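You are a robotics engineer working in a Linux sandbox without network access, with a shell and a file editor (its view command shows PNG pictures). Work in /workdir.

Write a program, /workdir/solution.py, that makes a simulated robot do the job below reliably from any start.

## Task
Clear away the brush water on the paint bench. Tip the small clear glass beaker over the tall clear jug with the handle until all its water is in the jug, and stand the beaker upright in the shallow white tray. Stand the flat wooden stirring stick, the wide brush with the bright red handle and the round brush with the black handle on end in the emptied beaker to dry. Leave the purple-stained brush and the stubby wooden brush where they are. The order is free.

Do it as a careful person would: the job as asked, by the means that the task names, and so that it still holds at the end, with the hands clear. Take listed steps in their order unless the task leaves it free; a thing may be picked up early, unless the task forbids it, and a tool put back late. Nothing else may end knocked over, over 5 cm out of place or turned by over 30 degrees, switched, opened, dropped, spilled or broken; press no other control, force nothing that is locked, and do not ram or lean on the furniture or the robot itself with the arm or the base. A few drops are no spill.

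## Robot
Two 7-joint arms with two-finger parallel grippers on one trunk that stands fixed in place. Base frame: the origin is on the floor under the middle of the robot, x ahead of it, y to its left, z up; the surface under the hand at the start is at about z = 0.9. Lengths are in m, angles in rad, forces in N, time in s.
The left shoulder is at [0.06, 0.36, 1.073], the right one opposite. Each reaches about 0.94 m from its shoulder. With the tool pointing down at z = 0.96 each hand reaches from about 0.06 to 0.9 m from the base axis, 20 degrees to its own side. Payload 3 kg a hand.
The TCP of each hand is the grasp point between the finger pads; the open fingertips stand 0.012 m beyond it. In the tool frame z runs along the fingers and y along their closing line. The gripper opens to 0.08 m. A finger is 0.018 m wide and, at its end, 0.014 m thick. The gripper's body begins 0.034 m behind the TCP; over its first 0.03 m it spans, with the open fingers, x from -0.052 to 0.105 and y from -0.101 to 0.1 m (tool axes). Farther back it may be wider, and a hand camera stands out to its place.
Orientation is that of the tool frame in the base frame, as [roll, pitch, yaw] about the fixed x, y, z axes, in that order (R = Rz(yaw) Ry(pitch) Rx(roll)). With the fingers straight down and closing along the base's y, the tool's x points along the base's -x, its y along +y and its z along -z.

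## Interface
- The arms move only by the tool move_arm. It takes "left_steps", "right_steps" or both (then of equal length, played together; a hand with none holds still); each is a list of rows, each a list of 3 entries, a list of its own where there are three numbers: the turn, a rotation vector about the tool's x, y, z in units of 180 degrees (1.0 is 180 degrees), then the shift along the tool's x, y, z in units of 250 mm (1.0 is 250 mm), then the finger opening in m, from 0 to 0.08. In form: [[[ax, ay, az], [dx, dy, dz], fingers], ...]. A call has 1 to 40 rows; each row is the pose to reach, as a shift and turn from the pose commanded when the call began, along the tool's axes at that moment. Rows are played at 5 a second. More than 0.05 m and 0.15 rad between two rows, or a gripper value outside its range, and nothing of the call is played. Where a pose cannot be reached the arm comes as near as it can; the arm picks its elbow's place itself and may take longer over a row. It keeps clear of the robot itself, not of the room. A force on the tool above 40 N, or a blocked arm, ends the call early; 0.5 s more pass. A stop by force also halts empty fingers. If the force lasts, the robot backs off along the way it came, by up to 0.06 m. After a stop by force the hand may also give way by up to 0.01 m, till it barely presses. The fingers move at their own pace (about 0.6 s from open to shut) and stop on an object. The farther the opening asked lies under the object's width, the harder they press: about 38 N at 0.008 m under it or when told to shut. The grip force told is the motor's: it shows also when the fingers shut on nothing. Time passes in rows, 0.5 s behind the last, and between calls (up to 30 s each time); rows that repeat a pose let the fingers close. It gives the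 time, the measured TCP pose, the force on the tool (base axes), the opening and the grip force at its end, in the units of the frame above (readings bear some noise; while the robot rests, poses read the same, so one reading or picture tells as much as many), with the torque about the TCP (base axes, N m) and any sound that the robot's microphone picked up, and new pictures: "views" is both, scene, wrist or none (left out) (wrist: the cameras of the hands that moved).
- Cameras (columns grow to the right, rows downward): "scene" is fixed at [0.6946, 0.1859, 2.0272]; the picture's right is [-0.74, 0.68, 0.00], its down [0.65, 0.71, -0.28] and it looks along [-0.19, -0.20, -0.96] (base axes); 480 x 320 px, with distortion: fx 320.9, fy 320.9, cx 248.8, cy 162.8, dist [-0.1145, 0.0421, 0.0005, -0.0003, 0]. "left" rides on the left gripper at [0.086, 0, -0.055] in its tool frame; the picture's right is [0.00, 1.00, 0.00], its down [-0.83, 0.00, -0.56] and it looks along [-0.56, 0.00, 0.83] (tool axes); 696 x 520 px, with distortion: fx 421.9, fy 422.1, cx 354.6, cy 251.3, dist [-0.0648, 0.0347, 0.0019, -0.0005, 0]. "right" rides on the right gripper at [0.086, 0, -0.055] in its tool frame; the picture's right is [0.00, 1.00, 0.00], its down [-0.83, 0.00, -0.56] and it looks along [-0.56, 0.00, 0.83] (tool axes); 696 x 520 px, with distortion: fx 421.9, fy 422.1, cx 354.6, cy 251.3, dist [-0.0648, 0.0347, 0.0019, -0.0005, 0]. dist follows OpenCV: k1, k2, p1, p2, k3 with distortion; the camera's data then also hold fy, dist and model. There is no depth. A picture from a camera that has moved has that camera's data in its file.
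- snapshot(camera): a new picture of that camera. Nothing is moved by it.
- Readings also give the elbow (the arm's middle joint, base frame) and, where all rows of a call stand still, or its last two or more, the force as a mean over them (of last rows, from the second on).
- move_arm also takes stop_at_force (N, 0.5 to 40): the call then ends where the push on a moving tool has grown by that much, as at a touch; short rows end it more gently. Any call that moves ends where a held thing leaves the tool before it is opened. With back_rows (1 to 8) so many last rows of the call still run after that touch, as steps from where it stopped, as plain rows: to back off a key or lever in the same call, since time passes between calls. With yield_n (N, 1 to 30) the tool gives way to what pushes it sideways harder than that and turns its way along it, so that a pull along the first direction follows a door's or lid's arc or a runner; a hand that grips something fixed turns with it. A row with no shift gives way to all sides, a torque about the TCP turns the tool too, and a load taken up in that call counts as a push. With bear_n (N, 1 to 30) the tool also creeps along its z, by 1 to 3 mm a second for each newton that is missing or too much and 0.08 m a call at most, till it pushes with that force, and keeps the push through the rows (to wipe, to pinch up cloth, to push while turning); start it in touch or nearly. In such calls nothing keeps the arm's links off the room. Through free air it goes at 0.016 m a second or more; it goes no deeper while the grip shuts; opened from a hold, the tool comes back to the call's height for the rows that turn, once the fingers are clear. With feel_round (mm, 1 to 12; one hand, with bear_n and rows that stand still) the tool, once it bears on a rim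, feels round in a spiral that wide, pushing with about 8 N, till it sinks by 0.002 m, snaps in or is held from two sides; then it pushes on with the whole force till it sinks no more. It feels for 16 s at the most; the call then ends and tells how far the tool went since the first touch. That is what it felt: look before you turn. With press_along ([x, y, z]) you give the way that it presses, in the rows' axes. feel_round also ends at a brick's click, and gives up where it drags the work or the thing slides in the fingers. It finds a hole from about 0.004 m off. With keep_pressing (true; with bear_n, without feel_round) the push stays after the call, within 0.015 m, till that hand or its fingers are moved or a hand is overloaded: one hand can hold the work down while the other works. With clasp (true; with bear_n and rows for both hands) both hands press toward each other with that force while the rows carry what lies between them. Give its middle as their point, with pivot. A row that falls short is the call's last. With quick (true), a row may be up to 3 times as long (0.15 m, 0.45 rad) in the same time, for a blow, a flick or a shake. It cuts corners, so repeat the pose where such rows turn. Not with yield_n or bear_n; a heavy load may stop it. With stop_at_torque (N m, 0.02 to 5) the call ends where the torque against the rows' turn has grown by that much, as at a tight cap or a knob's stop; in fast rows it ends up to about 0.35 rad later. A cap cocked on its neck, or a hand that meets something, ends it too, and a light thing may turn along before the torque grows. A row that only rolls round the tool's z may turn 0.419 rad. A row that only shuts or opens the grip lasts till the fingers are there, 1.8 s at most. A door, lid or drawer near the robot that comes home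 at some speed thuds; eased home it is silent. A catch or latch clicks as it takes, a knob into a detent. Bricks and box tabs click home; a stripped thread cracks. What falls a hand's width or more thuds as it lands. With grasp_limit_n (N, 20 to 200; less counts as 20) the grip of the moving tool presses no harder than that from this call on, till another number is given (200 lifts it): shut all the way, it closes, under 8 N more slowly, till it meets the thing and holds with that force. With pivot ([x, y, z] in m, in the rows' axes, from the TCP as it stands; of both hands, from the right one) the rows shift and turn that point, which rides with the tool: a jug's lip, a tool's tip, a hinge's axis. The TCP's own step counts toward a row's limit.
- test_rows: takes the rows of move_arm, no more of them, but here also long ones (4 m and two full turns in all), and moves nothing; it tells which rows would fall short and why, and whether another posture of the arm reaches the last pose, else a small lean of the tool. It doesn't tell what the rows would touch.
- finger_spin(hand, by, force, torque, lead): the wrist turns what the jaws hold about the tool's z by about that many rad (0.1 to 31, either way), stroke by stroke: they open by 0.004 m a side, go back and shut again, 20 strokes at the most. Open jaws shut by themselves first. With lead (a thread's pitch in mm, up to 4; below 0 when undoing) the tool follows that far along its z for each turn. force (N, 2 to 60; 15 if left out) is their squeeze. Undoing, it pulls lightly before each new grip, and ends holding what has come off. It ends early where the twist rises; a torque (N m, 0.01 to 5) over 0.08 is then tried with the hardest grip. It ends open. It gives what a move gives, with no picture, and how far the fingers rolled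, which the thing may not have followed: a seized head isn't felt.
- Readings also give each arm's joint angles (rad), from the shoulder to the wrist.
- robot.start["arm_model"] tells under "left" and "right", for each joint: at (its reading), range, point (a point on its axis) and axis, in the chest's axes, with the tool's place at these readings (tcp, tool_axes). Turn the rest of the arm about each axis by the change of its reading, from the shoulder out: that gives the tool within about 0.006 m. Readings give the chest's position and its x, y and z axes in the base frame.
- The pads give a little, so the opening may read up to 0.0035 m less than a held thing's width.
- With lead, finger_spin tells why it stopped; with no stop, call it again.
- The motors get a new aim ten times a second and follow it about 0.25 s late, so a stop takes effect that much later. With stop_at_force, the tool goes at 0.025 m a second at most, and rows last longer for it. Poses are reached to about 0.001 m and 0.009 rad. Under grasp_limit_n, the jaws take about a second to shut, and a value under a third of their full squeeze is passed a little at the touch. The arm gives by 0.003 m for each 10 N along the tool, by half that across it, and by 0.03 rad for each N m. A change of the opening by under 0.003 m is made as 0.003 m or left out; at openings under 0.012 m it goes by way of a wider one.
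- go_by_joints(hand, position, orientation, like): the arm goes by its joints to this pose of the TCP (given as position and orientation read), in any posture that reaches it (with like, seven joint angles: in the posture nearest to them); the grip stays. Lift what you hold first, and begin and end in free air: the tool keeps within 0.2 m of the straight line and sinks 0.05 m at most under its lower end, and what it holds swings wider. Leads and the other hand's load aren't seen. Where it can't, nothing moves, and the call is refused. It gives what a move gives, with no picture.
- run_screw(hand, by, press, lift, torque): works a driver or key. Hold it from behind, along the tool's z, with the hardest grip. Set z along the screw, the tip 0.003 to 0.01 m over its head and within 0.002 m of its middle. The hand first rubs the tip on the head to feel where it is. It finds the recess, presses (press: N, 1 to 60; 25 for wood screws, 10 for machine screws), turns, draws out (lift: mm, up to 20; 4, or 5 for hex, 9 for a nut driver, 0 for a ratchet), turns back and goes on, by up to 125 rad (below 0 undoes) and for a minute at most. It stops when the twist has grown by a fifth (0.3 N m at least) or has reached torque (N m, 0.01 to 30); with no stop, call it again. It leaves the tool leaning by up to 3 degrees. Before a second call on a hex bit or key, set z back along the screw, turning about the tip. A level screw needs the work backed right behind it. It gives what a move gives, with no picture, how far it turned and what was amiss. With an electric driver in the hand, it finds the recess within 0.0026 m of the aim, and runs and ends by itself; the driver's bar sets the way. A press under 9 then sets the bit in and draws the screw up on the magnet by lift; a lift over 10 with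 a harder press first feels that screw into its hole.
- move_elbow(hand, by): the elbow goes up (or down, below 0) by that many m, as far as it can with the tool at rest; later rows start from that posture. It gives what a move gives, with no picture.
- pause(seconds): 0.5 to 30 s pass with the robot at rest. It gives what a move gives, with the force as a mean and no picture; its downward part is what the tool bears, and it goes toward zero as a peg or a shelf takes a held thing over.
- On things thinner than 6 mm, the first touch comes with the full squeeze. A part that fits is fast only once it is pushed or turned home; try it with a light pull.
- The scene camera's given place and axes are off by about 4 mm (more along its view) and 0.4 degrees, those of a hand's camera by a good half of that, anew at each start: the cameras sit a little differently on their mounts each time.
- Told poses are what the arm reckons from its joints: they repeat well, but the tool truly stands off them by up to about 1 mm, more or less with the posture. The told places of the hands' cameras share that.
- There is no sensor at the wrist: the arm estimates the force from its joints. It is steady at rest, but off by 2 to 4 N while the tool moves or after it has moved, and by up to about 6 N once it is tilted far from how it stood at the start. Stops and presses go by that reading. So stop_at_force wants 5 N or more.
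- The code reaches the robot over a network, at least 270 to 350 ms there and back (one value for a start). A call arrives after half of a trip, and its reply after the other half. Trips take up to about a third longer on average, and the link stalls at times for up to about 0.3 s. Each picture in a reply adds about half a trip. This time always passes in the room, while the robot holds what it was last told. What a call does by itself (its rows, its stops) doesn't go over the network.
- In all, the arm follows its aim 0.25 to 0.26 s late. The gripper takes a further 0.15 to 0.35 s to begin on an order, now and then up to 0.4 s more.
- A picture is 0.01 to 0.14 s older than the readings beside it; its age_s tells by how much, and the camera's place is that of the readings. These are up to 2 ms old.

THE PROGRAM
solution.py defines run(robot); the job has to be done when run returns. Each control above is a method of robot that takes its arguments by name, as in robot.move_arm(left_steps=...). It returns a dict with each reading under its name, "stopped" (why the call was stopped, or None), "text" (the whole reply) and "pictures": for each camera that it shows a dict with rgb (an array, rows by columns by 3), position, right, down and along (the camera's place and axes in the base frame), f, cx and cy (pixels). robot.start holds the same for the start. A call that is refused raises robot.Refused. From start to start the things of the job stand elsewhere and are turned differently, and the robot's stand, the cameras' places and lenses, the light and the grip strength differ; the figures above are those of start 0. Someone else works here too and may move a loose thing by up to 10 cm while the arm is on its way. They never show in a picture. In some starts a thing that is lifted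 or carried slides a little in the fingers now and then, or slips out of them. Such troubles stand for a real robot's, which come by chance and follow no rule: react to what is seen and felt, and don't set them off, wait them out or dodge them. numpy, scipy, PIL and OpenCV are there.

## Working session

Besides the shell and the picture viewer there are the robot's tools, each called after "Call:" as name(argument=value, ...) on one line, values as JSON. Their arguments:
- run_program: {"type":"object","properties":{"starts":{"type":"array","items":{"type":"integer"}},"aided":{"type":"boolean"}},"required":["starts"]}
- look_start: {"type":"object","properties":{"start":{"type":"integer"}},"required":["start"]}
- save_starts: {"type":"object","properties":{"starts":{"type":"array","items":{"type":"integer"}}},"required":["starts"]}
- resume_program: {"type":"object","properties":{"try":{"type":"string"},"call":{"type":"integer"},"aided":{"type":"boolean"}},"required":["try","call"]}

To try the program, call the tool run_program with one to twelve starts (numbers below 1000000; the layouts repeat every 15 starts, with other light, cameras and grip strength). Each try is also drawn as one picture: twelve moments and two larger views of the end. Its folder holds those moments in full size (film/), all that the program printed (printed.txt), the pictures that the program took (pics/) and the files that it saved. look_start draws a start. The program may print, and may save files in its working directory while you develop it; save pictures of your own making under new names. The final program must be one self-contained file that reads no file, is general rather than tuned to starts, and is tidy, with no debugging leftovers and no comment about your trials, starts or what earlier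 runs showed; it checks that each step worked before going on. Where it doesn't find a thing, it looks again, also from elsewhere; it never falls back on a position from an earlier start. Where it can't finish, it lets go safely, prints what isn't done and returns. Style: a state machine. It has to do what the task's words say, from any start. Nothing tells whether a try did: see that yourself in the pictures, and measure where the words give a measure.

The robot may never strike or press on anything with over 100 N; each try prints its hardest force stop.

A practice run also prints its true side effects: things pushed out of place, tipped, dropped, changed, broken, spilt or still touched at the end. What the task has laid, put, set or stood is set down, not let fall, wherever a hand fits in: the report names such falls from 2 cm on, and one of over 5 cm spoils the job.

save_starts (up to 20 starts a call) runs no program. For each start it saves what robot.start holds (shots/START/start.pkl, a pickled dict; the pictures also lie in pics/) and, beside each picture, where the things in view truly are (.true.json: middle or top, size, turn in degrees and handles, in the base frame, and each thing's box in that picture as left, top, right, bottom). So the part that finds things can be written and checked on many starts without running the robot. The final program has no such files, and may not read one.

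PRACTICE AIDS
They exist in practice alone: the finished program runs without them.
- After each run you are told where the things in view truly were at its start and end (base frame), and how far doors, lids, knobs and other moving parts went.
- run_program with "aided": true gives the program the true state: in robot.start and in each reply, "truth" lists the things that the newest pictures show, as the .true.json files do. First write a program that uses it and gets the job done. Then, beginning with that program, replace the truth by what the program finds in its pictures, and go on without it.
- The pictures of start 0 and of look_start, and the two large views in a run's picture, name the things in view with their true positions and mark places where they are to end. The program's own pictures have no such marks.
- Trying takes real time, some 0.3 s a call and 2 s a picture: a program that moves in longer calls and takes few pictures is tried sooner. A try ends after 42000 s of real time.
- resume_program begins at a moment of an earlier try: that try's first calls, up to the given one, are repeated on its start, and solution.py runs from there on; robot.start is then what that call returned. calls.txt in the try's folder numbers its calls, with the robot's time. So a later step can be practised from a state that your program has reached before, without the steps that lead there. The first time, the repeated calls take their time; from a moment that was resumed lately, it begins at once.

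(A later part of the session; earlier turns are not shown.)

```bash
cd /workdir/runs; cut -c1-175 011_start31/log.txt | head -120
```

```text
   0.0    0m SURVEY None
  23.1    1m   seek jug [0, 1, 2] 0.65 at 0.752,-0.065,0.970 err [-0.3  2.2  0. ] T yaw 42.0 tilt 0
  23.1    1m   seek tray [0, 1, 2] 1.28 at 0.623,0.350,0.904 err [-2.  2.  1.] T yaw 0.0 tilt None
  23.1    1m   seek beaker [0, 1, 2] 0.82 at 0.911,-0.307,0.945 tilt 0 err [-3.4 -1.6  0. ] T yaw -39.0 tilt 0
  23.1    1m   seek stick [0, 1, 2] 0.83 at 0.544,0.096,0.902 az 103 rise 0 err [-1.   1.   0.5] T yaw 103.0 tilt 0
  23.1    1m   seek wide [0, 1, 2] 0.87 at 0.573,-0.103,0.907 az 157 rise 0 err [-1.6  1.1  0. ] T yaw 157.0 tilt 0
  23.1    1m   seek round [0, 1, 2] 0.87 at 0.585,-0.238,0.907 az 24 rise 0 err [ 0.6 -0.2  0. ] T yaw 24.0 tilt 0
  23.1    1m TAKE_BEAKER beaker
  38.3    1m   move right cost 9.0 az -45 grip [  2.  -37.7  80.9] dq 0.04
  38.3    1m   refit beaker [10] 0.72 at 0.912,-0.304,0.945 tilt 0 err [-1.9  1.4  0. ] T yaw -39.0 tilt 0
  40.6    1m   refit beaker [11] 0.56 at 0.913,-0.304,0.945 tilt 0 err [-1.1  0.6  0. ] T yaw -39.0 tilt 0
  40.6    1m   seek beaker [11] 0.56 at 0.913,-0.304,0.945 tilt 0 err [-0.9  0.9  0. ] T yaw -39.0 tilt 0
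  44.0    2m   feel right [0.3 0.6 0.6] [-3.6, -1.1, 1.1]
  46.0    2m   shut right 0.0049 31.0
  48.2    2m POUR beaker
  57.7    2m   move right cost 1.5 az -60 grip [  2.  -37.7  80.9] dq 0.01
  62.8    3m   watch left bearing 100 rise 32 dist 0.30
  62.8    3m   held beaker [12, 13] 0.25 at 0.726,-0.018,1.102 tilt 3 err [-0.7  4.6 -0.9] T yaw -57.0 tilt 0 change [1.4 3.4] | nominal  [0.1 3.2 0.2] 
  62.8    3m   refit jug [12, 13] 0.49 at 0.752,-0.064,0.970 err [-0.8  3.5  0. ] T yaw 42.0 tilt 0
  62.8    3m   seek jug [12, 13] 0.45 at 0.752,-0.064,0.970 err [-0.8  3.6  0. ] T yaw 42.0 tilt 0
  66.9    3m   refit jug [14, 15] 0.55 at 0.753,-0.066,0.970 err [-0.1  2.   0. ] T yaw 42.0 tilt 0
  80.9    8m   held beaker [16, 17] 0.14 at 0.720,-0.005,1.119 tilt 91 err [-10.5  26.7   0.2] T yaw 113.0 tilt 116 change [42.  25.2] | nominal  [ 2.8 -1.   3.9] 
  80.9    8m   refit jug [16, 17] 0.75 at 0.751,-0.065,0.970 err [-1.2  2.8  0. ] T yaw 42.0 tilt 0
  89.6    9m PLACE_BEAKER beaker
 101.4    9m   move right cost 5.5 az 0 grip [  2.  -37.7  80.9] dq 0.02
 108.0   10m   watch left bearing 40 rise 46 dist 0.30
 108.0   10m   held beaker [18, 19] 0.33 at 0.592,0.337,0.991 tilt 2 err [-2.7  2.1 -1.7] T yaw 4.0 tilt 1 change [2.5 2. ] | nominal  [-3.1  1.9 -0.1] 
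 108.0   10m   refit tray [18, 19] 0.97 at 0.624,0.347,0.904 err [-0.7 -0.7  1. ] T yaw 0.0 tilt None
 113.2   10m    STOP move_arm stopped in row 17 (right hand): the force on the tool changed by as much as was asked; the commanded pose now  [('right', 0.0049, [0.5955, 0.2981
 113.2   10m   feel right [-0.   0.2  8.5] [-2.2, -2.1, 3.1]
 117.6   10m    TRUTH moved beaker [595. 335. 993.] -> [598. 334. 949.] 2.0 0
 117.6   10m   refit beaker [20, 21] 0.76 at 0.598,0.333,0.949 tilt 0 err [ 0.  -0.7  0. ] T yaw 2.0 tilt 0
 117.6   10m TAKE_ROD stick
 133.4   10m   move left cost 1.3 az 103 grip [146.    0.   10.5] dq 0.07
 133.4   11m   refit stick [22] 0.74 at 0.547,0.095,0.902 az 103 rise 0 err [ 2.  -0.5  0.5] T yaw 103.0 tilt 0
 136.0   11m   refit stick [23] 0.60 at 0.548,0.089,0.902 az 103 rise 0 err [ 2.9 -5.9  0.5] T yaw 103.0 tilt 0
 138.9   11m   feel left [ 0.5  0.  -0.1] [0.5, -0.6, 1.3]
 140.9   11m   shut left 0.015 30.4
 143.4   11m STAND_ROD stick
 148.5   11m   move left cost 0.7 az 75 grip [146.    0.   10.5] dq 0.04
 154.8   11m   watch right bearing -60 rise 46 dist 0.52
 154.8   11m   held stick [24, 25] 0.58 at 0.616,0.400,1.092 az 76 rise 62 err [ 0.2 -0.8 -0.9] T yaw 75.0 tilt 64 change [6.1 2. ] | nominal  [-0.2 -2.7 -5.7] 
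 154.8   11m   refit beaker [24, 25] 0.87 at 0.596,0.338,0.949 tilt 0 err [-1.9  3.8  0. ] T yaw 2.0 tilt 0
 164.4   12m    STOP move_arm stopped in row 38 (left hand): the force on the tool changed by as much as was asked; the commanded pose now l [('left', 0.015, [0.6056, 0.3709, 
 164.4   12m   feel left [ 0.5 -0.3  3.9] [0.3, -0.1, 2.3]
 169.0   12m INSPECT stick
 173.5   12m   watch left bearing -160 rise 46 dist 0.30
 173.5   12m   watch right bearing -59 rise 46 dist 0.52
 173.5   12m    TRUTH moved stick [ 616.  401. 1093.] -> [602. 353. 975.] 75.0 55
 173.5   12m   refit beaker [26, 27] 0.76 at 0.597,0.336,0.949 tilt 0 err [-0.7  2.5  0. ] T yaw 2.0 tilt 0
 173.5   12m   standing stick [26, 27] 0.65 at 0.602,0.356,0.975 az 75 rise 55 err [0.4 3.2 0.3] T yaw 75.0 tilt 55
 173.5   12m   refit tray [26, 27] 1.13 at 0.624,0.349,0.904 err [-1.   1.3  1. ] T yaw 0.0 tilt None
 173.5   12m TAKE_ROD wide
 187.6   12m   move left cost 3.6 az 157 grip [138.6   0.    7.1] dq 0.02
 187.6   12m   refit wide [28] 0.87 at 0.580,-0.103,0.907 az 157 rise 0 err [4.7 0.8 0. ] T yaw 157.0 tilt 0
 190.2   13m   refit wide [29] 0.56 at 0.586,-0.107,0.907 az 157 rise 0 err [11.1 -2.8  0. ] T yaw 157.0 tilt 0
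 190.2   13m   seek wide [29] 0.58 at 0.587,-0.107,0.907 az 157 rise 0 err [11.5 -3.   0. ] T yaw 157.0 tilt 0
 193.5   13m   feel left [-0.3  0.1  0.5] [1.1, -0.6, 1.7]
 195.5   13m   shut left 0.0185 30.8
 197.9   13m STAND_ROD wide
 208.4   13m   move left cost 2.5 az 60 grip [138.6   0.    7.1] dq 0.00
 214.1   14m   watch right bearing -60 rise 46 dist 0.52
 214.1   14m   held wide [30, 31] 0.08 at 0.636,0.370,1.108 az 60 rise 76 err [-1.  -1.6 -9.7] T yaw 59.0 tilt 77 change [1.4 0.6] | nominal  [-0.9 -1.2 -9.7] 
 214.1   14m   refit beaker [30, 31] 0.80 at 0.597,0.337,0.949 tilt 0 err [-1.5  2.8  0. ] T yaw 2.0 tilt 0
 222.8   14m   feel left [-0.5 -0.7  0.1] [-0.8, -1.1, 2.0]
 227.6   14m INSPECT wide
 230.2   14m   watch left bearing -140 rise 46 dist 0.30
 230.2   14m   watch right bearing -58 rise 46 dist 0.52
 230.2   14m    TRUTH moved wide [ 637.  372. 1118.] -> [ 619.  352. 1001.] 74.0 73
 230.2   14m   refit beaker [32, 33] 0.80 at 0.600,0.336,0.949 tilt 0 err [1.1 0.7 0. ] T yaw 2.0 tilt 0
 230.2   14m   standing stick [32, 33] 0.60 at 0.603,0.354,0.976 az 75 rise 55 err [ 2.9  0.2 -0.3] T yaw 76.0 tilt 56
 230.2   14m   standing wide [32, 33] 0.58 at 0.619,0.349,1.002 az 80 rise 75 err [ 0.3 -2.6  1.4] T yaw 74.0 tilt 73
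 230.2   14m   refit tray [32, 33] 0.98 at 0.625,0.348,0.904 err [ 0.3 -0.5  1. ] T yaw 0.0 tilt None
 230.2   14m TAKE_ROD round
 234.8   14m   move right cost 8.8 az 24 grip [164.6   0.    7.1] dq 0.00
 234.8   15m   refit round [34] 0.75 at 0.583,-0.238,0.907 az 24 rise 0 err [-1.  0.  0.] T yaw 24.0 tilt 0
 237.3   15m   refit round [35] 0.22 at 0.596,-0.232,0.907 az 24 rise 0 err [12.4  5.6  0. ] T yaw 24.0 tilt 0
 237.3   15m   seek round [35] None
 237.3   15m !!! TROUBLE the round is not where it was
 237.3   15m RECOVER round
 240.1   15m SEARCH round
 253.5   15m   seek round [36, 37, 38] 0.90 at 0.585,-0.239,0.907 az 24 rise 0 err [ 0.9 -0.8  0. ] T yaw 24.0 tilt 0
 253.5   15m TAKE_ROD round
 263.2   15m   move right cost 8.7 az 24 grip [164.6   0.    7.1] dq 0.05
 263.2   15m   refit round [39] 0.73 at 0.583,-0.238,0.907 az 24 rise 0 err [-1.3  0.   0. ] T yaw 24.0 tilt 0
 265.7   16m   refit round [40] 0.25 at 0.597,-0.232,0.907 az 24 rise 0 err [12.8  6.   0. ] T yaw 24.0 tilt 0
 265.7   16m   seek round [40] None
 265.7   16m !!! TROUBLE the round is not where it was
 265.7   16m RECOVER round
 268.6   16m SEARCH round
 280.6   16m   seek round [41, 42, 43] 0.90 at 0.585,-0.239,0.907 az 24 rise 0 err [ 0.9 -0.8  0. ] T yaw 24.0 tilt 0
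 280.6   16m TAKE_ROD round
 290.4   16m   move right cost 8.7 az 24 grip [164.6   0.    7.1] dq 0.01
 290.4   16m   refit round [44] 0.70 at 0.586,-0.237,0.907 az 24 rise 0 err [1.6 1.3 0. ] T yaw 24.0 tilt 0
 292.9   17m   refit round [45] 0.25 at 0.596,-0.232,0.907 az 23 rise 0 err [12.2  5.7  0. ] T yaw 24.0 tilt 0
 292.9   17m   seek round [45] None
 292.9   17m !!! TROUBLE the round is not where it was
 292.9   17m RECOVER round
 295.8   17m SEARCH round
 307.6   17m   seek round [46, 47, 48] 0.89 at 0.585,-0.239,0.907 az 24 rise 0 err [ 0.9 -1.   0. ] T yaw 24.0 tilt 0
 307.6   17m TAKE_ROD round
 317.4   17m   move right cost 8.7 az 24 grip [164.6   0.    7.1] dq 0.05
 317.4   17m   refit round [49] 0.74 at 0.583,-0.238,0.907 az 24 rise 0 err [-0.9 -0.1  0. ] T yaw 24.0 tilt 0
 319.9   17m   refit round [50] 0.21 at 0.586,-0.237,0.907 az 21 rise 0 err [2.5 0.5 0. ] T yaw 24.0 tilt 0
 319.9   17m   seek round [50] None
 319.9   17m !!! TROUBLE the round is not where it was
 319.9   17m RECOVER round
 322.7   18m SEARCH round
 336.1   18m   seek round [51, 52, 53] 0.90 at 0.585,-0.239,0.907 az 24 rise 0 err [ 0.9 -0.6  0. ] T yaw 24.0 tilt 0
 336.1   18m TAKE_ROD round
 346.4   18m   move right cost 8.7 az 24 grip [164.6   0.    7.1] dq 0.03
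 346.4   18m   refit round [54] 0.74 at 0.583,-0.238,0.907 az 24 rise 0 err [-1.  -0.1  0. ] T yaw 24.0 tilt 0
 348.7   18m   refit round [55] 0.23 at 0.589,-0.236,0.907 az 21 rise 0 err [4.9 1.8 0. ] T yaw 24.0 tilt 0
 348.7   18m   seek round [55] None
 348.7   18m !!! TROUBLE the round is not where it was
 348.7   18m RECOVER round
 351.5   18m SEARCH round
 364.9   19m   seek round [56, 57, 58] 0.90 at 0.585,-0.239,0.907 az 25 rise 0 err [ 1.  -0.7  0. ] T yaw 24.0 tilt 0
 364.9   19m TAKE_ROD round
 374.4   19m   move right cost 8.7 az 25 grip [164.6   0.    7.1] dq 0.01
```

```bash
cd /workdir/runs; cut -c1-175 011_start36/log.txt | sed -n '1,175p'
```

```text
   0.0    0m SURVEY None
  26.8    1m   seek jug [0, 1, 2] 0.61 at 0.688,-0.097,0.970 err [-1.7 -2.9  0. ] T yaw -102.0 tilt 0
  26.8    1m   seek tray [0, 1, 2] 0.85 at 0.620,0.234,0.904 err [-3.5  0.   1. ] T yaw -80.0 tilt None
  26.8    1m   seek beaker [0, 1, 2] 0.85 at 0.811,-0.304,0.945 tilt 0 err [-1.7 -2.4  0. ] T yaw -170.0 tilt 0
  26.8    1m   seek stick [0, 1, 2] 0.51 at 0.559,-0.045,0.902 az 58 rise 0 err [-2.7 -0.2  0.5] T yaw -122.0 tilt 0
  26.8    1m   seek wide [0, 1, 2] 0.91 at 0.581,-0.290,0.907 az 31 rise 0 err [ 1.7 -1.5  0. ] T yaw 32.0 tilt 0
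  26.8    1m   seek round [0, 1, 2] 0.90 at 0.610,-0.575,0.907 az 180 rise 0 err [-1.5 -1.2  0. ] T yaw 180.0 tilt 0
  26.8    1m TAKE_BEAKER beaker
  45.1    2m   move right cost 4.4 az -15 grip [  2.  -37.7  80.9] dq 0.01
  45.1    2m   refit beaker [10] 0.81 at 0.813,-0.304,0.945 tilt 0 err [-0.2 -2.4  0. ] T yaw -170.0 tilt 0
  47.6    2m   refit beaker [11] 0.37 at 0.810,-0.302,0.945 tilt 0 err [-3.2  0.3  0. ] T yaw -170.0 tilt 0
  47.6    2m   seek beaker [11] None
  51.1    2m   feel right [-0.  -0.6  0.3] [0.2, -1.1, -0.1]
  53.3    2m   shut right 0.0048 22.6
  55.5    2m POUR beaker
  62.1    2m   move right cost 1.1 az -45 grip [  2.  -37.7  80.9] dq 0.01
  62.1    2m   watch left bearing 134 rise 41 dist 0.53
  62.1    2m   held beaker [12, 13] 0.16 at 0.656,-0.064,1.087 tilt 12 err [  4.7  -1.  -15.2] T yaw 159.0 tilt 1 change [22.5 11.7] | nominal  [-1.8  3.7  0.3] 
  62.1    2m   refit jug [12, 13] 0.76 at 0.685,-0.092,0.970 err [-4.3  2.4  0. ] T yaw -102.0 tilt 0
  66.9    3m   refit jug [14, 15] 0.79 at 0.684,-0.090,0.970 err [-5.4  4.2  0. ] T yaw -102.0 tilt 0
  81.3    8m   held beaker [16, 17] 0.33 at 0.658,-0.064,1.120 tilt 111 err [0.6 2.  1.9] T yaw -90.0 tilt 115 change [7.8 5.2] | nominal  [ 2.8 -0.5  4.1] 
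  81.3    8m   refit jug [16, 17] 0.62 at 0.681,-0.088,0.970 err [-8.4  6.1  0. ] T yaw -102.0 tilt 0
  90.3    8m PLACE_BEAKER beaker
  99.8    9m   move right cost 1.6 az -15 grip [  2.2 -37.9  82.9] dq 0.01
 102.4    9m   watch left bearing 100 rise 46 dist 0.40
 102.4    9m   held beaker [18, 19] 0.43 at 0.623,0.204,0.993 tilt 4 err [-1.1  1.5 -1.5] T yaw -171.0 tilt 5 change [5. 4.] | nominal  [ 0.7  1.  -1.3] 
 102.4    9m   refit tray [18, 19] 0.92 at 0.621,0.234,0.904 err [-2.2  0.3  1. ] T yaw -80.0 tilt None
 108.0    9m    STOP move_arm stopped in row 17 (right hand): the force on the tool changed by as much as was asked; the commanded pose now  [('right', 0.0046, [0.6161, 0.1684
 108.0    9m   feel right [-0.7  0.8  8.9] [0.4, 0.1, -0.2]
 112.4    9m    TRUTH moved beaker [624. 202. 995.] -> [620. 205. 949.] -170.0 0
 112.4    9m   refit beaker [20, 21] 0.86 at 0.620,0.206,0.949 tilt 0 err [-0.2  1.1  0. ] T yaw -170.0 tilt 0
 112.4    9m TAKE_ROD stick
 132.0   10m   move left cost 2.2 az -122 grip [146.    0.   10.5] dq 0.02
 132.0   10m   refit stick [22] 0.59 at 0.560,-0.046,0.902 az 58 rise 0 err [-2.  -1.5  0.5] T yaw -122.0 tilt 0
 134.7   10m    TRUTH moved stick [562. -45. 902.] -> [601.  19. 902.] -122.0 0
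 134.7   10m   refit stick [23] 0.33 at 0.560,-0.047,0.902 az 58 rise 0 err [-41.5 -66.2   0.5] T yaw -122.0 tilt 0
 134.7   10m   seek stick [23] None
 137.9   10m   feel left [0.5 0.4 0.1] [-0.6, 1.8, -0.4]
 139.9   10m   shut left 0.0 18.2
 139.9   10m !!! TROUBLE the fingers did not close on the stick
 139.9   10m RECOVER stick
 144.3   10m TAKE_ROD stick
 152.8   11m   move left cost 3.9 az -122 grip [147.5   0.   13. ] dq 0.04
 152.8   11m   refit stick [24] 0.15 at 0.574,-0.023,0.902 az 58 rise 0 err [-26.8 -42.1   0.5] T yaw -122.0 tilt 0
 152.8   11m   seek stick [24] 0.51 at 0.601,0.021,0.902 az 58 rise 0 err [0.3 1.7 0.5] T yaw -122.0 tilt 0
 158.9   11m   move left cost 0.8 az 58 grip [146.    0.   10.5] dq 0.06
 158.9   11m   refit stick [25] 0.44 at 0.603,0.023,0.902 az 58 rise 0 err [1.6 4.1 0.5] T yaw -122.0 tilt 0
 158.9   11m   seek stick [25] None
 161.7   11m   refit stick [26] 0.25 at 0.598,0.017,0.902 az 59 rise 0 err [-2.6 -1.5  0.5] T yaw -122.0 tilt 0
 161.7   11m   seek stick [26] None
 161.7   11m !!! TROUBLE the stick is not where it was
 161.7   11m RECOVER stick
 164.6   11m SEARCH stick
 184.6   12m   seek stick [27, 28, 29] 0.65 at 0.600,0.019,0.902 az 58 rise 0 err [-1.5  0.3  0.5] T yaw -122.0 tilt 0
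 184.6   12m TAKE_ROD stick
 197.6   12m   move left cost 1.1 az 58 grip [146.    0.   10.5] dq 0.02
 197.6   12m   refit stick [30] 0.44 at 0.602,0.023,0.902 az 58 rise 0 err [0.8 3.6 0.5] T yaw -122.0 tilt 0
 197.6   12m   seek stick [30] None
 200.4   12m   refit stick [31] 0.26 at 0.599,0.019,0.902 az 59 rise 0 err [-1.6  0.4  0.5] T yaw -122.0 tilt 0
 200.4   12m   seek stick [31] None
 200.4   12m !!! TROUBLE the stick is not where it was
 200.4   12m RECOVER stick
 203.4   12m SEARCH stick
 223.1   13m   seek stick [32, 33, 34] 0.66 at 0.600,0.020,0.902 az 58 rise 0 err [-1.2  0.8  0.5] T yaw -122.0 tilt 0
 223.1   13m TAKE_ROD wide
 227.7   13m   move right cost 12.4 az 31 grip [96.  0.  6.] dq 0.02
 227.7   13m   refit wide [35] 0.91 at 0.582,-0.288,0.907 az 32 rise 0 err [2.8 0.8 0. ] T yaw 32.0 tilt 0
 230.4   13m   refit wide [36] 0.80 at 0.586,-0.285,0.907 az 31 rise 0 err [7.5 4.  0. ] T yaw 32.0 tilt 0
 233.4   13m   feel right [0.3 0.7 0.2] [0.2, -0.9, -0.9]
 235.4   13m   shut right 0.0186 23.0
 238.1   14m PUT_DOWN wide
 248.0   14m   move right cost 3.8 az 90 grip [96.  0.  6.] dq 0.02
 252.8   14m    STOP move_arm stopped in row 19 (right hand): the force on the tool changed by as much as was asked; the commanded pose now  [('right', 0.0186, [0.5403, 0.0363
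 252.8   14m   feel right [0.3 0.3 7.8] [1.5, 0.1, -0.4]
 257.5   14m TAKE_ROD wide
 266.3   15m   move left cost 3.2 az 90 grip [138.6   0.    7.1] dq 0.13
 266.3   15m    TRUTH moved wide [ 579. -289.  907.] -> [540.  27. 907.] 90.0 0
 266.3   15m   refit wide [37] 0.80 at 0.540,0.031,0.907 az 90 rise 0 err [0.  3.5 0. ] T yaw 90.0 tilt 0
 268.9   15m   refit wide [38] 0.60 at 0.539,0.035,0.907 az 90 rise 0 err [-0.6  8.2  0. ] T yaw 90.0 tilt 0
 268.9   15m   seek wide [38] 0.60 at 0.539,0.035,0.907 az 90 rise 0 err [-0.7  8.2  0. ] T yaw 90.0 tilt 0
 273.0   15m   feel left [-0.9  0.5 -0.1] [-0.4, 0.7, 0.8]
 275.3   15m   shut left 0.0186 22.5
 277.7   15m STAND_ROD wide
 284.6   15m   move left cost 0.6 az 60 grip [138.6   0.    7.1] dq 0.12
 289.1   16m   watch right bearing -60 rise 32 dist 0.40
 289.1   16m   held wide [39, 40] 0.74 at 0.656,0.267,1.092 az 60 rise 65 err [ 0.2  1.4 -1.7] T yaw 61.0 tilt 64 change [10.1  0.6] | nominal  [1.9 4.4 7.7] 
 289.1   16m   refit beaker [39, 40] 0.88 at 0.622,0.206,0.949 tilt 0 err [1.7 1.1 0. ] T yaw -170.0 tilt 0
 298.7   16m    STOP move_arm stopped in row 37 (left hand): the force on the tool changed by as much as was asked; the commanded pose now l [('left', 0.0186, [0.6411, 0.2393,
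 298.7   16m   feel left [0.3 0.  8.3] [2.7, 1.9, 1.2]
 303.5   16m INSPECT wide
 308.6   17m   watch left bearing -160 rise 46 dist 0.30
 308.6   17m   watch right bearing -59 rise 33 dist 0.40
 308.6   17m    TRUTH moved wide [ 656.  266. 1094.] -> [633. 228. 994.] 60.0 60
 308.6   17m   refit beaker [41, 42] 0.79 at 0.620,0.206,0.949 tilt 0 err [-0.2  1.5  0. ] T yaw -170.0 tilt 0
 308.6   17m   standing wide [41, 42] 0.56 at 0.633,0.230,0.992 az 59 rise 59 err [ 0.   2.  -2.1] T yaw 60.0 tilt 60
 308.6   17m   refit tray [41, 42] 0.95 at 0.621,0.233,0.904 err [-2.2 -0.7  1. ] T yaw -80.0 tilt None
 308.6   17m TAKE_ROD round
 316.0   17m   move right cost 3.5 az 180 grip [164.6   0.    7.1] dq 0.11
 316.0   17m   refit round [43] 0.87 at 0.613,-0.575,0.907 az 180 rise 0 err [ 1.8 -1.5  0. ] T yaw 180.0 tilt 0
 318.5   17m   refit round [44] 0.43 at 0.601,-0.576,0.907 az 180 rise 0 err [-10.5  -1.6   0. ] T yaw 180.0 tilt 0
 318.5   17m   seek round [44] 0.57 at 0.602,-0.461,0.907 az 9 rise 0 err [ -9.1 113.5   0. ] T yaw 180.0 tilt 0
 318.5   17m !!! TROUBLE the round has been moved
 318.5   17m RECOVER round
 321.6   17m TAKE_ROD round
 324.8   17m   move right cost 6.3 az 9 grip [148.7   0.    8.7] dq 0.00
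 324.8   17m   refit round [45] 0.31 at 0.590,-0.462,0.907 az 1 rise 0 err [-20.5 112.4   0. ] T yaw 180.0 tilt 0
 324.8   17m   seek round [45] 0.83 at 0.609,-0.576,0.907 az 180 rise 0 err [-2.  -1.9  0. ] T yaw 180.0 tilt 0
 329.1   17m   move right cost 3.1 az 180 grip [164.6   0.    7.1] dq 0.01
 329.1   17m   refit round [46] 0.87 at 0.612,-0.575,0.907 az 180 rise 0 err [ 1.3 -1.3  0. ] T yaw 180.0 tilt 0
 331.6   17m   refit round [47] 0.45 at 0.601,-0.575,0.907 az 180 rise 0 err [-10.5  -1.4   0. ] T yaw 180.0 tilt 0
 331.6   17m   seek round [47] 0.59 at 0.602,-0.460,0.907 az 7 rise 0 err [ -9.2 114.2   0. ] T yaw 180.0 tilt 0
 331.6   17m !!! TROUBLE the round has been moved
 331.6   17m RECOVER round
 334.7   18m TAKE_ROD round
 338.2   18m   move right cost 5.7 az 7 grip [165.7   0.    8.7] dq 0.01
 338.2   18m   refit round [48] 0.27 at 0.600,-0.461,0.907 az 0 rise 0 err [-10.7 112.6   0. ] T yaw 180.0 tilt 0
 338.2   18m   seek round [48] 0.82 at 0.609,-0.576,0.907 az 180 rise 0 err [-2.5 -1.7  0. ] T yaw 180.0 tilt 0
 342.6   18m   move right cost 3.1 az 180 grip [164.6   0.    7.1] dq 0.01
 342.6   18m   refit round [49] 0.87 at 0.614,-0.575,0.907 az 180 rise 0 err [ 2.5 -1.4  0. ] T yaw 180.0 tilt 0
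 345.3   18m   refit round [50] 0.42 at 0.600,-0.575,0.907 az 180 rise 0 err [-11.   -1.2   0. ] T yaw 180.0 tilt 0
 345.3   18m   seek round [50] 0.58 at 0.602,-0.461,0.907 az 12 rise 0 err [ -9.2 113.3   0. ] T yaw 180.0 tilt 0
 345.3   18m !!! TROUBLE the round has been moved
 345.3   18m RECOVER round
 348.3   18m TAKE_ROD stick
 354.8   18m   move left cost 3.7 az 58 grip [146.    0.   10.5] dq 0.03
 354.8   18m   refit stick [51] 0.49 at 0.602,0.022,0.902 az 58 rise 0 err [1.  3.3 0.5] T yaw -122.0 tilt 0
 354.8   18m   seek stick [51] 0.51 at 0.602,0.023,0.902 az 58 rise 0 err [1.3 3.7 0.5] T yaw -122.0 tilt 0
 358.0   18m   refit stick [52] 0.28 at 0.599,0.021,0.902 az 59 rise 0 err [-1.6  1.6  0.5] T yaw -122.0 tilt 0
 358.0   18m   seek stick [52] None
 358.0   18m !!! TROUBLE the stick is not where it was
 358.0   18m RECOVER stick
 360.9   18m SEARCH stick
 379.2   19m   seek stick [53, 54, 55] 0.66 at 0.600,0.020,0.902 az 58 rise 0 err [-1.2  0.7  0.5] T yaw -122.0 tilt 0
 379.2   19m TAKE_ROD stick
 392.0   19m   move left cost 3.6 az 58 grip [146.    0.   10.5] dq 0.05
 392.0   19m   refit stick [56] 0.45 at 0.603,0.024,0.902 az 58 rise 0 err [2.  4.7 0.5] T yaw -122.0 tilt 0
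 392.0   19m   seek stick [56] None
 394.9   19m   refit stick [57] 0.28 at 0.599,0.018,0.902 az 58 rise 0 err [-1.6 -1.2  0.5] T yaw -122.0 tilt 0
 394.9   19m   seek stick [57] None
 394.9   19m !!! TROUBLE the stick is not where it was
 394.9   19m RECOVER stick
 397.9   20m SEARCH stick
 417.2   20m   seek stick [58, 59, 60] 0.66 at 0.600,0.019,0.902 az 58 rise 0 err [-1.5  0.4  0.5] T yaw -122.0 tilt 0
 417.2   20m TAKE_ROD stick
 431.1   21m   move left cost 3.6 az 58 grip [146.    0.   10.5] dq 0.03
 431.1   21m   refit stick [61] 0.46 at 0.602,0.023,0.902 az 58 rise 0 err [1.4 4.1 0.5] T yaw -122.0 tilt 0
 431.1   21m   seek stick [61] None
 433.9   21m   refit stick [62] 0.27 at 0.599,0.020,0.902 az 59 rise 0 err [-1.6  0.6  0.5] T yaw -122.0 tilt 0
 433.9   21m   seek stick [62] None
 433.9   21m !!! TROUBLE the stick is not where it was
 433.9   21m RECOVER stick
 436.9   21m SEARCH stick
 456.4   21m   seek stick [63, 64, 65] 0.65 at 0.599,0.019,0.902 az 58 rise 0 err [-1.7  0.   0.5] T yaw -122.0 tilt 0
 456.4   21m FINISH stick
 465.8   22m END ['the stirring stick is not seen to stand in the beaker', 'the round black brush is not seen to stand in the beaker'] real 1305s
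```

```bash
cd /workdir/dev && wc -l p*.py debug.py && cat p0_head.py p1_view.py
```

```text
  163 p0_head.py
  104 p1_view.py
  408 p2_find.py
  116 p3_bench.py
  204 p4_arm.py
  369 p5_plan.py
  440 p6_job.py
   80 debug.py
 1884 total
"""Clear away the brush water.

A state machine for a two-armed robot. It surveys the bench with the hand
cameras, pinches the beaker by its wall, empties it into the jug, stands it in
the tray and then stands the stick and the two brushes in it, bristles up.
Every thing is looked at again just before it is approached, every path is
checked against a model of the bench and of both arms, and every step is
checked by eye or by touch before the next one begins.
"""
import itertools
from collections import Counter, namedtuple
from contextlib import suppress
from enum import Enum, auto

import cv2
import numpy as np
from scipy import ndimage
from scipy.spatial import cKDTree
from scipy.spatial.transform import Rotation

TABLE = 0.9
UP = np.array([0.0, 0.0, 1.0])
HANDS = ("right", "left")
OTHER = {"right": "left", "left": "right"}
AREA = ((0.38, 1.04), (-0.82, 0.62))    # x and y range in which things are sought
SHOULDERS = {"right": np.array([0.06, -0.36, 1.073]), "left": np.array([0.06, 0.36, 1.073])}
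WIDE_OPEN, AJAR = 0.08, 0.034           # finger openings

Vessel = namedtuple("Vessel", "foot rim height tint")
BEAKER = Vessel(foot=0.033, rim=0.0405, height=0.09, tint=0.14)
JUG = Vessel(foot=0.045, rim=0.052, height=0.14, tint=0.2)
BEAKER_WALL, BEAKER_FLOOR = 0.0025, 0.004
TRAY = (0.2, 0.14, 0.025)               # length, width, height
TRAY_FLOOR = 0.004
DISC_RADIUS, DISC_HEIGHT = 0.03, 0.0045  # the tan layer in the beaker's bottom
HANDLE_REACH = 0.087                    # from the jug's axis to the bar of its handle


class Trouble(Exception):
    """A step did not go as planned."""


class NoWay(Trouble):
    """An arm has no clear way to where it should go."""


# ---------------------------------------------------------------- geometry

def unit(v):
    v = np.asarray(v, float)
    return v / (np.linalg.norm(v, axis=-1, keepdims=True) + 1e-12)


def heading(angle):
    """Level unit vector(s) at this angle from the base's x axis."""
    angle = np.asarray(angle, float)
    return np.stack([np.cos(angle), np.sin(angle), 0 * angle], -1)


def azimuth(v):
    return np.arctan2(v[..., 1], v[..., 0])


def wrap(angle):
    return (angle + np.pi) % (2 * np.pi) - np.pi


def turn(vector):
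    """Rotation matrices of rotation vectors, of any leading shape."""
    vector = np.asarray(vector, float)
    flat = Rotation.from_rotvec(vector.reshape(-1, 3)).as_matrix()
    return flat.reshape(vector.shape[:-1] + (3, 3))


def turn_vector(matrix):
    flat = Rotation.from_matrix(matrix.reshape(-1, 3, 3)).as_rotvec()
    return flat.reshape(matrix.shape[:-2] + (3,))


def axes_from(z, x):
    """Frame(s) with this z axis and the x axis nearest to x."""
    z, x = np.broadcast_arrays(unit(z), np.asarray(x, float))
    y = unit(np.cross(z, x))
    return np.stack([np.cross(y, z), y, z], -1)


def pose(axes, place):
    """4x4 pose(s)."""
    axes, place = np.asarray(axes, float), np.asarray(place, float)
    result = np.zeros(np.broadcast_shapes(axes.shape[:-2], place.shape[:-1]) + (4, 4))
    result[..., :3, :3], result[..., :3, 3], result[..., 3, 3] = axes, place, 1
    return result


def upright(places, angles=0.0):
    """Pose(s) of things that stand at these places with these headings."""
    return pose(turn(UP * np.asarray(angles)[..., None]), places)


def shifted(poses, by):
    return pose(poses[..., :3, :3], poses[..., :3, 3] + by)


def apply(poses, points):
    """Points (m, 3) carried by pose(s) (..., 4, 4): (..., m, 3)."""
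    return points @ np.swapaxes(poses[..., :3, :3], -1, -2) + poses[..., None, :3, 3]


def gap(a, b):
    """Distance and angle between poses."""
    angle = turn_vector(np.swapaxes(a[..., :3, :3], -1, -2) @ b[..., :3, :3])
    return np.linalg.norm(a[..., :3, 3] - b[..., :3, 3], axis=-1), np.linalg.norm(angle, axis=-1)


def level_distance(a, b):
    return np.linalg.norm((a - b)[..., :2], axis=-1)


def shoulder_distances(points):
    return np.array([level_distance(points, shoulder) for shoulder in SHOULDERS.values()])


def resample(poses, step, swing):
    """The path after its first pose, in steps of at most this length and angle."""
    parts = []
    for a, b in zip(poses, poses[1:]):
        distance, angle = gap(a, b)
        count = max(int(np.ceil(max(distance / step, angle / swing))), 1)
        shares = np.arange(1, count + 1)[:, None] / count
        twist = turn_vector(a[:3, :3].T @ b[:3, :3])
        parts.append(pose(a[:3, :3] @ turn(shares * twist), a[:3, 3] + shares * (b - a)[:3, 3]))
    return np.concatenate(parts)


def combinations(*values):
    """Every choice of one from each list, as one array per list."""
    return [grid.ravel() for grid in np.meshgrid(*values, indexing="ij")]


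def box_corners(low, high):
    return np.array(list(itertools.product(*zip(low, high))))


def finger_boxes(opening):
    """Tips and stems of both fingers, as (low, high) corners in the tool frame."""
    boxes = []
    for side in (1, -1):
        for half, thick, back, front in ((0.009, 0.015, -0.01, 0.012), (0.011, 0.026, -0.034, -0.01)):
            ys = sorted((side * opening / 2, side * (opening / 2 + thick)))
            boxes.append(((-half, ys[0], back), (half, ys[1], front)))
    return boxes


def hand_boxes(opening):
    """The fingers, the gripper's body, the box on its back, the camera and the last link."""
    return finger_boxes(opening) + [
        ((-0.024, -0.103, -0.06), (0.024, 0.103, -0.034)),
        ((-0.032, -0.103, -0.1), (0.032, 0.103, -0.06)),
        ((-0.055, -0.018, -0.08), (0.0, 0.018, -0.04)),
        ((0.0, -0.021, -0.087), (0.112, 0.021, -0.038)),
        ((-0.08, -0.05, -0.16), (0.08, 0.05, -0.1))]


# ---------------------------------------------------------------- pictures

LIGHT, PALE, RED, SEEN = range(4)


class View:
    """A hand camera's picture, with its colours told relative to the bench's wood.

    The channels are logarithmic: LIGHT is brightness, with soft shadows evened out,
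    PALE is blue over red (0 on wood, about 0.55 on anything grey) and RED is red over
    green. SEEN is 0 outside the picture and behind the solids given, the robot's parts.
    """

    def __init__(self, picture, solids, wood=None):
        self.eye = np.array(picture["position"], float)
        axes = np.array([picture[name] for name in ("right", "down", "along")], float).T
        self.axes = Rotation.from_matrix(axes).as_matrix()
        self.focal = np.array([picture["f"], picture.get("fy", picture["f"])])
        self.centre = np.array([picture["cx"], picture["cy"]])
        self.distortion = picture.get("dist", np.zeros(5))
        smooth = cv2.GaussianBlur(np.asarray(picture["rgb"], np.float32), (0, 0), 0.9)
        r, g, b = np.moveaxis(np.log(smooth + 8), -1, 0)
        seen = np.ones(r.shape, np.uint8)
        for corners in solids:
            if ((corners - self.eye) @ self.axes[:, 2]).min() > 0.01:
                cv2.fillConvexPoly(seen, cv2.convexHull(self.project(corners).astype(np.int32)), 0)
        self.image = np.dstack([(r + g + b) / 3, b - r, r - g, seen]).astype(np.float32)
        self.wood = self._wood_colour(wood)
        self.image[..., :SEEN] -= self.wood
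        self.image[..., LIGHT] -= self._shade()

    def _shade(self):
        """The brightness of the wood round each pixel."""
        light, pale, red, seen = np.moveaxis(self.image[::4, ::4], -1, 0)
        wood = seen * (abs(pale) < 0.17) * (abs(red) < 0.1) * (abs(light) < 0.9)
        total, weight = (cv2.GaussianBlur(values, (0, 0), 12) for values in (wood * light, wood))
        return cv2.resize(total / (weight + 0.02), self.image.shape[1::-1])

    def _wood_colour(self, guess):
        colours = self.sample(Grid(((0.55, 0.95), AREA[1]), 0.005).points(TABLE))
        colours = colours[colours[..., SEEN] > 0.99, :SEEN]
        wood = np.median(colours, 0) if guess is None else guess
        for _ in range(3):
            alike = colours[(np.abs(colours - wood) < (0.5, 0.12, 0.07)).all(1)]
            if len(alike) > 150:
                wood = np.median(alike, 0)
        return wood

    def project(self, points):
        """Pixel coordinates; far outside the picture for what the lens can't see."""
        local = ((points - self.eye) @ self.axes).astype(np.float32)
        depth = np.maximum(local[..., 2], 1e-3)
        x, y = np.clip(local[..., 0] / depth, -2, 2), np.clip(local[..., 1] / depth, -2, 2)
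        k1, k2, p1, p2, k3 = map(float, self.distortion)
        r2 = x * x + y * y
        radial = 1 + r2 * (k1 + r2 * (k2 + r2 * k3))
        radial = np.maximum(radial, 0.7)
        bent = np.stack([x * radial + 2 * p1 * x * y + p2 * (r2 + 2 * x * x),
                         y * radial + 2 * p2 * x * y + p1 * (r2 + 2 * y * y)], -1)
        return (bent * self.focal + self.centre).astype(np.float32)

    def sample(self, points, image=None):
        """The channels at the pixels that show these points (..., 3)."""
        image = self.image if image is None else image
        pixels = self.project(points).reshape(-1, 2)
        padded = np.pad(pixels, ((0, -len(pixels) % 256), (0, 0))).reshape(-1, 256, 2)
        values = cv2.remap(image, padded, None, cv2.INTER_LINEAR)
        return values.reshape(-1, image.shape[2])[:len(pixels)].reshape(points.shape[:-1] + (-1,))

    def across(self, points, tangents, outward, pixels):
        """Steps of so many pixels across an outline, pointing out of the thing."""
        rays = points - self.eye
        normals = unit(np.cross(tangents, rays))
        normals *= np.where((normals * outward).sum(-1, keepdims=True) < 0, -1, 1)
        return normals * np.linalg.norm(rays, axis=-1, keepdims=True) * pixels / self.focal[0]


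class Grid:
    """Square cells over a part of the bench; rows run along x and columns along y."""

    def __init__(self, area, cell):
        self.cell = cell
        self.xs, self.ys = (np.arange(low, high, cell) for low, high in area)
        self.shape = (len(self.xs), len(self.ys))

    def points(self, z):
        return np.stack(np.broadcast_arrays(self.xs[:, None], self.ys[None, :], z), -1)

    def index(self, points):
        """Row and column of the cells nearest to the points."""
        return tuple(np.clip(np.rint((points[..., i] - marks[0]) / self.cell).astype(int), 0, len(marks) - 1)
                     for i, marks in enumerate((self.xs, self.ys)))

    def offsets(self, reach):
        """The x and y of the cells of a filter kernel."""
        steps = np.arange(-round(reach / self.cell), round(reach / self.cell) + 1) * self.cell
        return np.meshgrid(steps, steps, indexing="ij")

    def peaks(self, scores, count, apart):
        """(row, column) of the best local maxima."""
        tops = np.argwhere(scores == ndimage.maximum_filter(scores, int(2 * apart / self.cell) | 1))
        return [tuple(top) for top in tops[np.argsort(-scores[tuple(tops.T)])[:count]]]
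```

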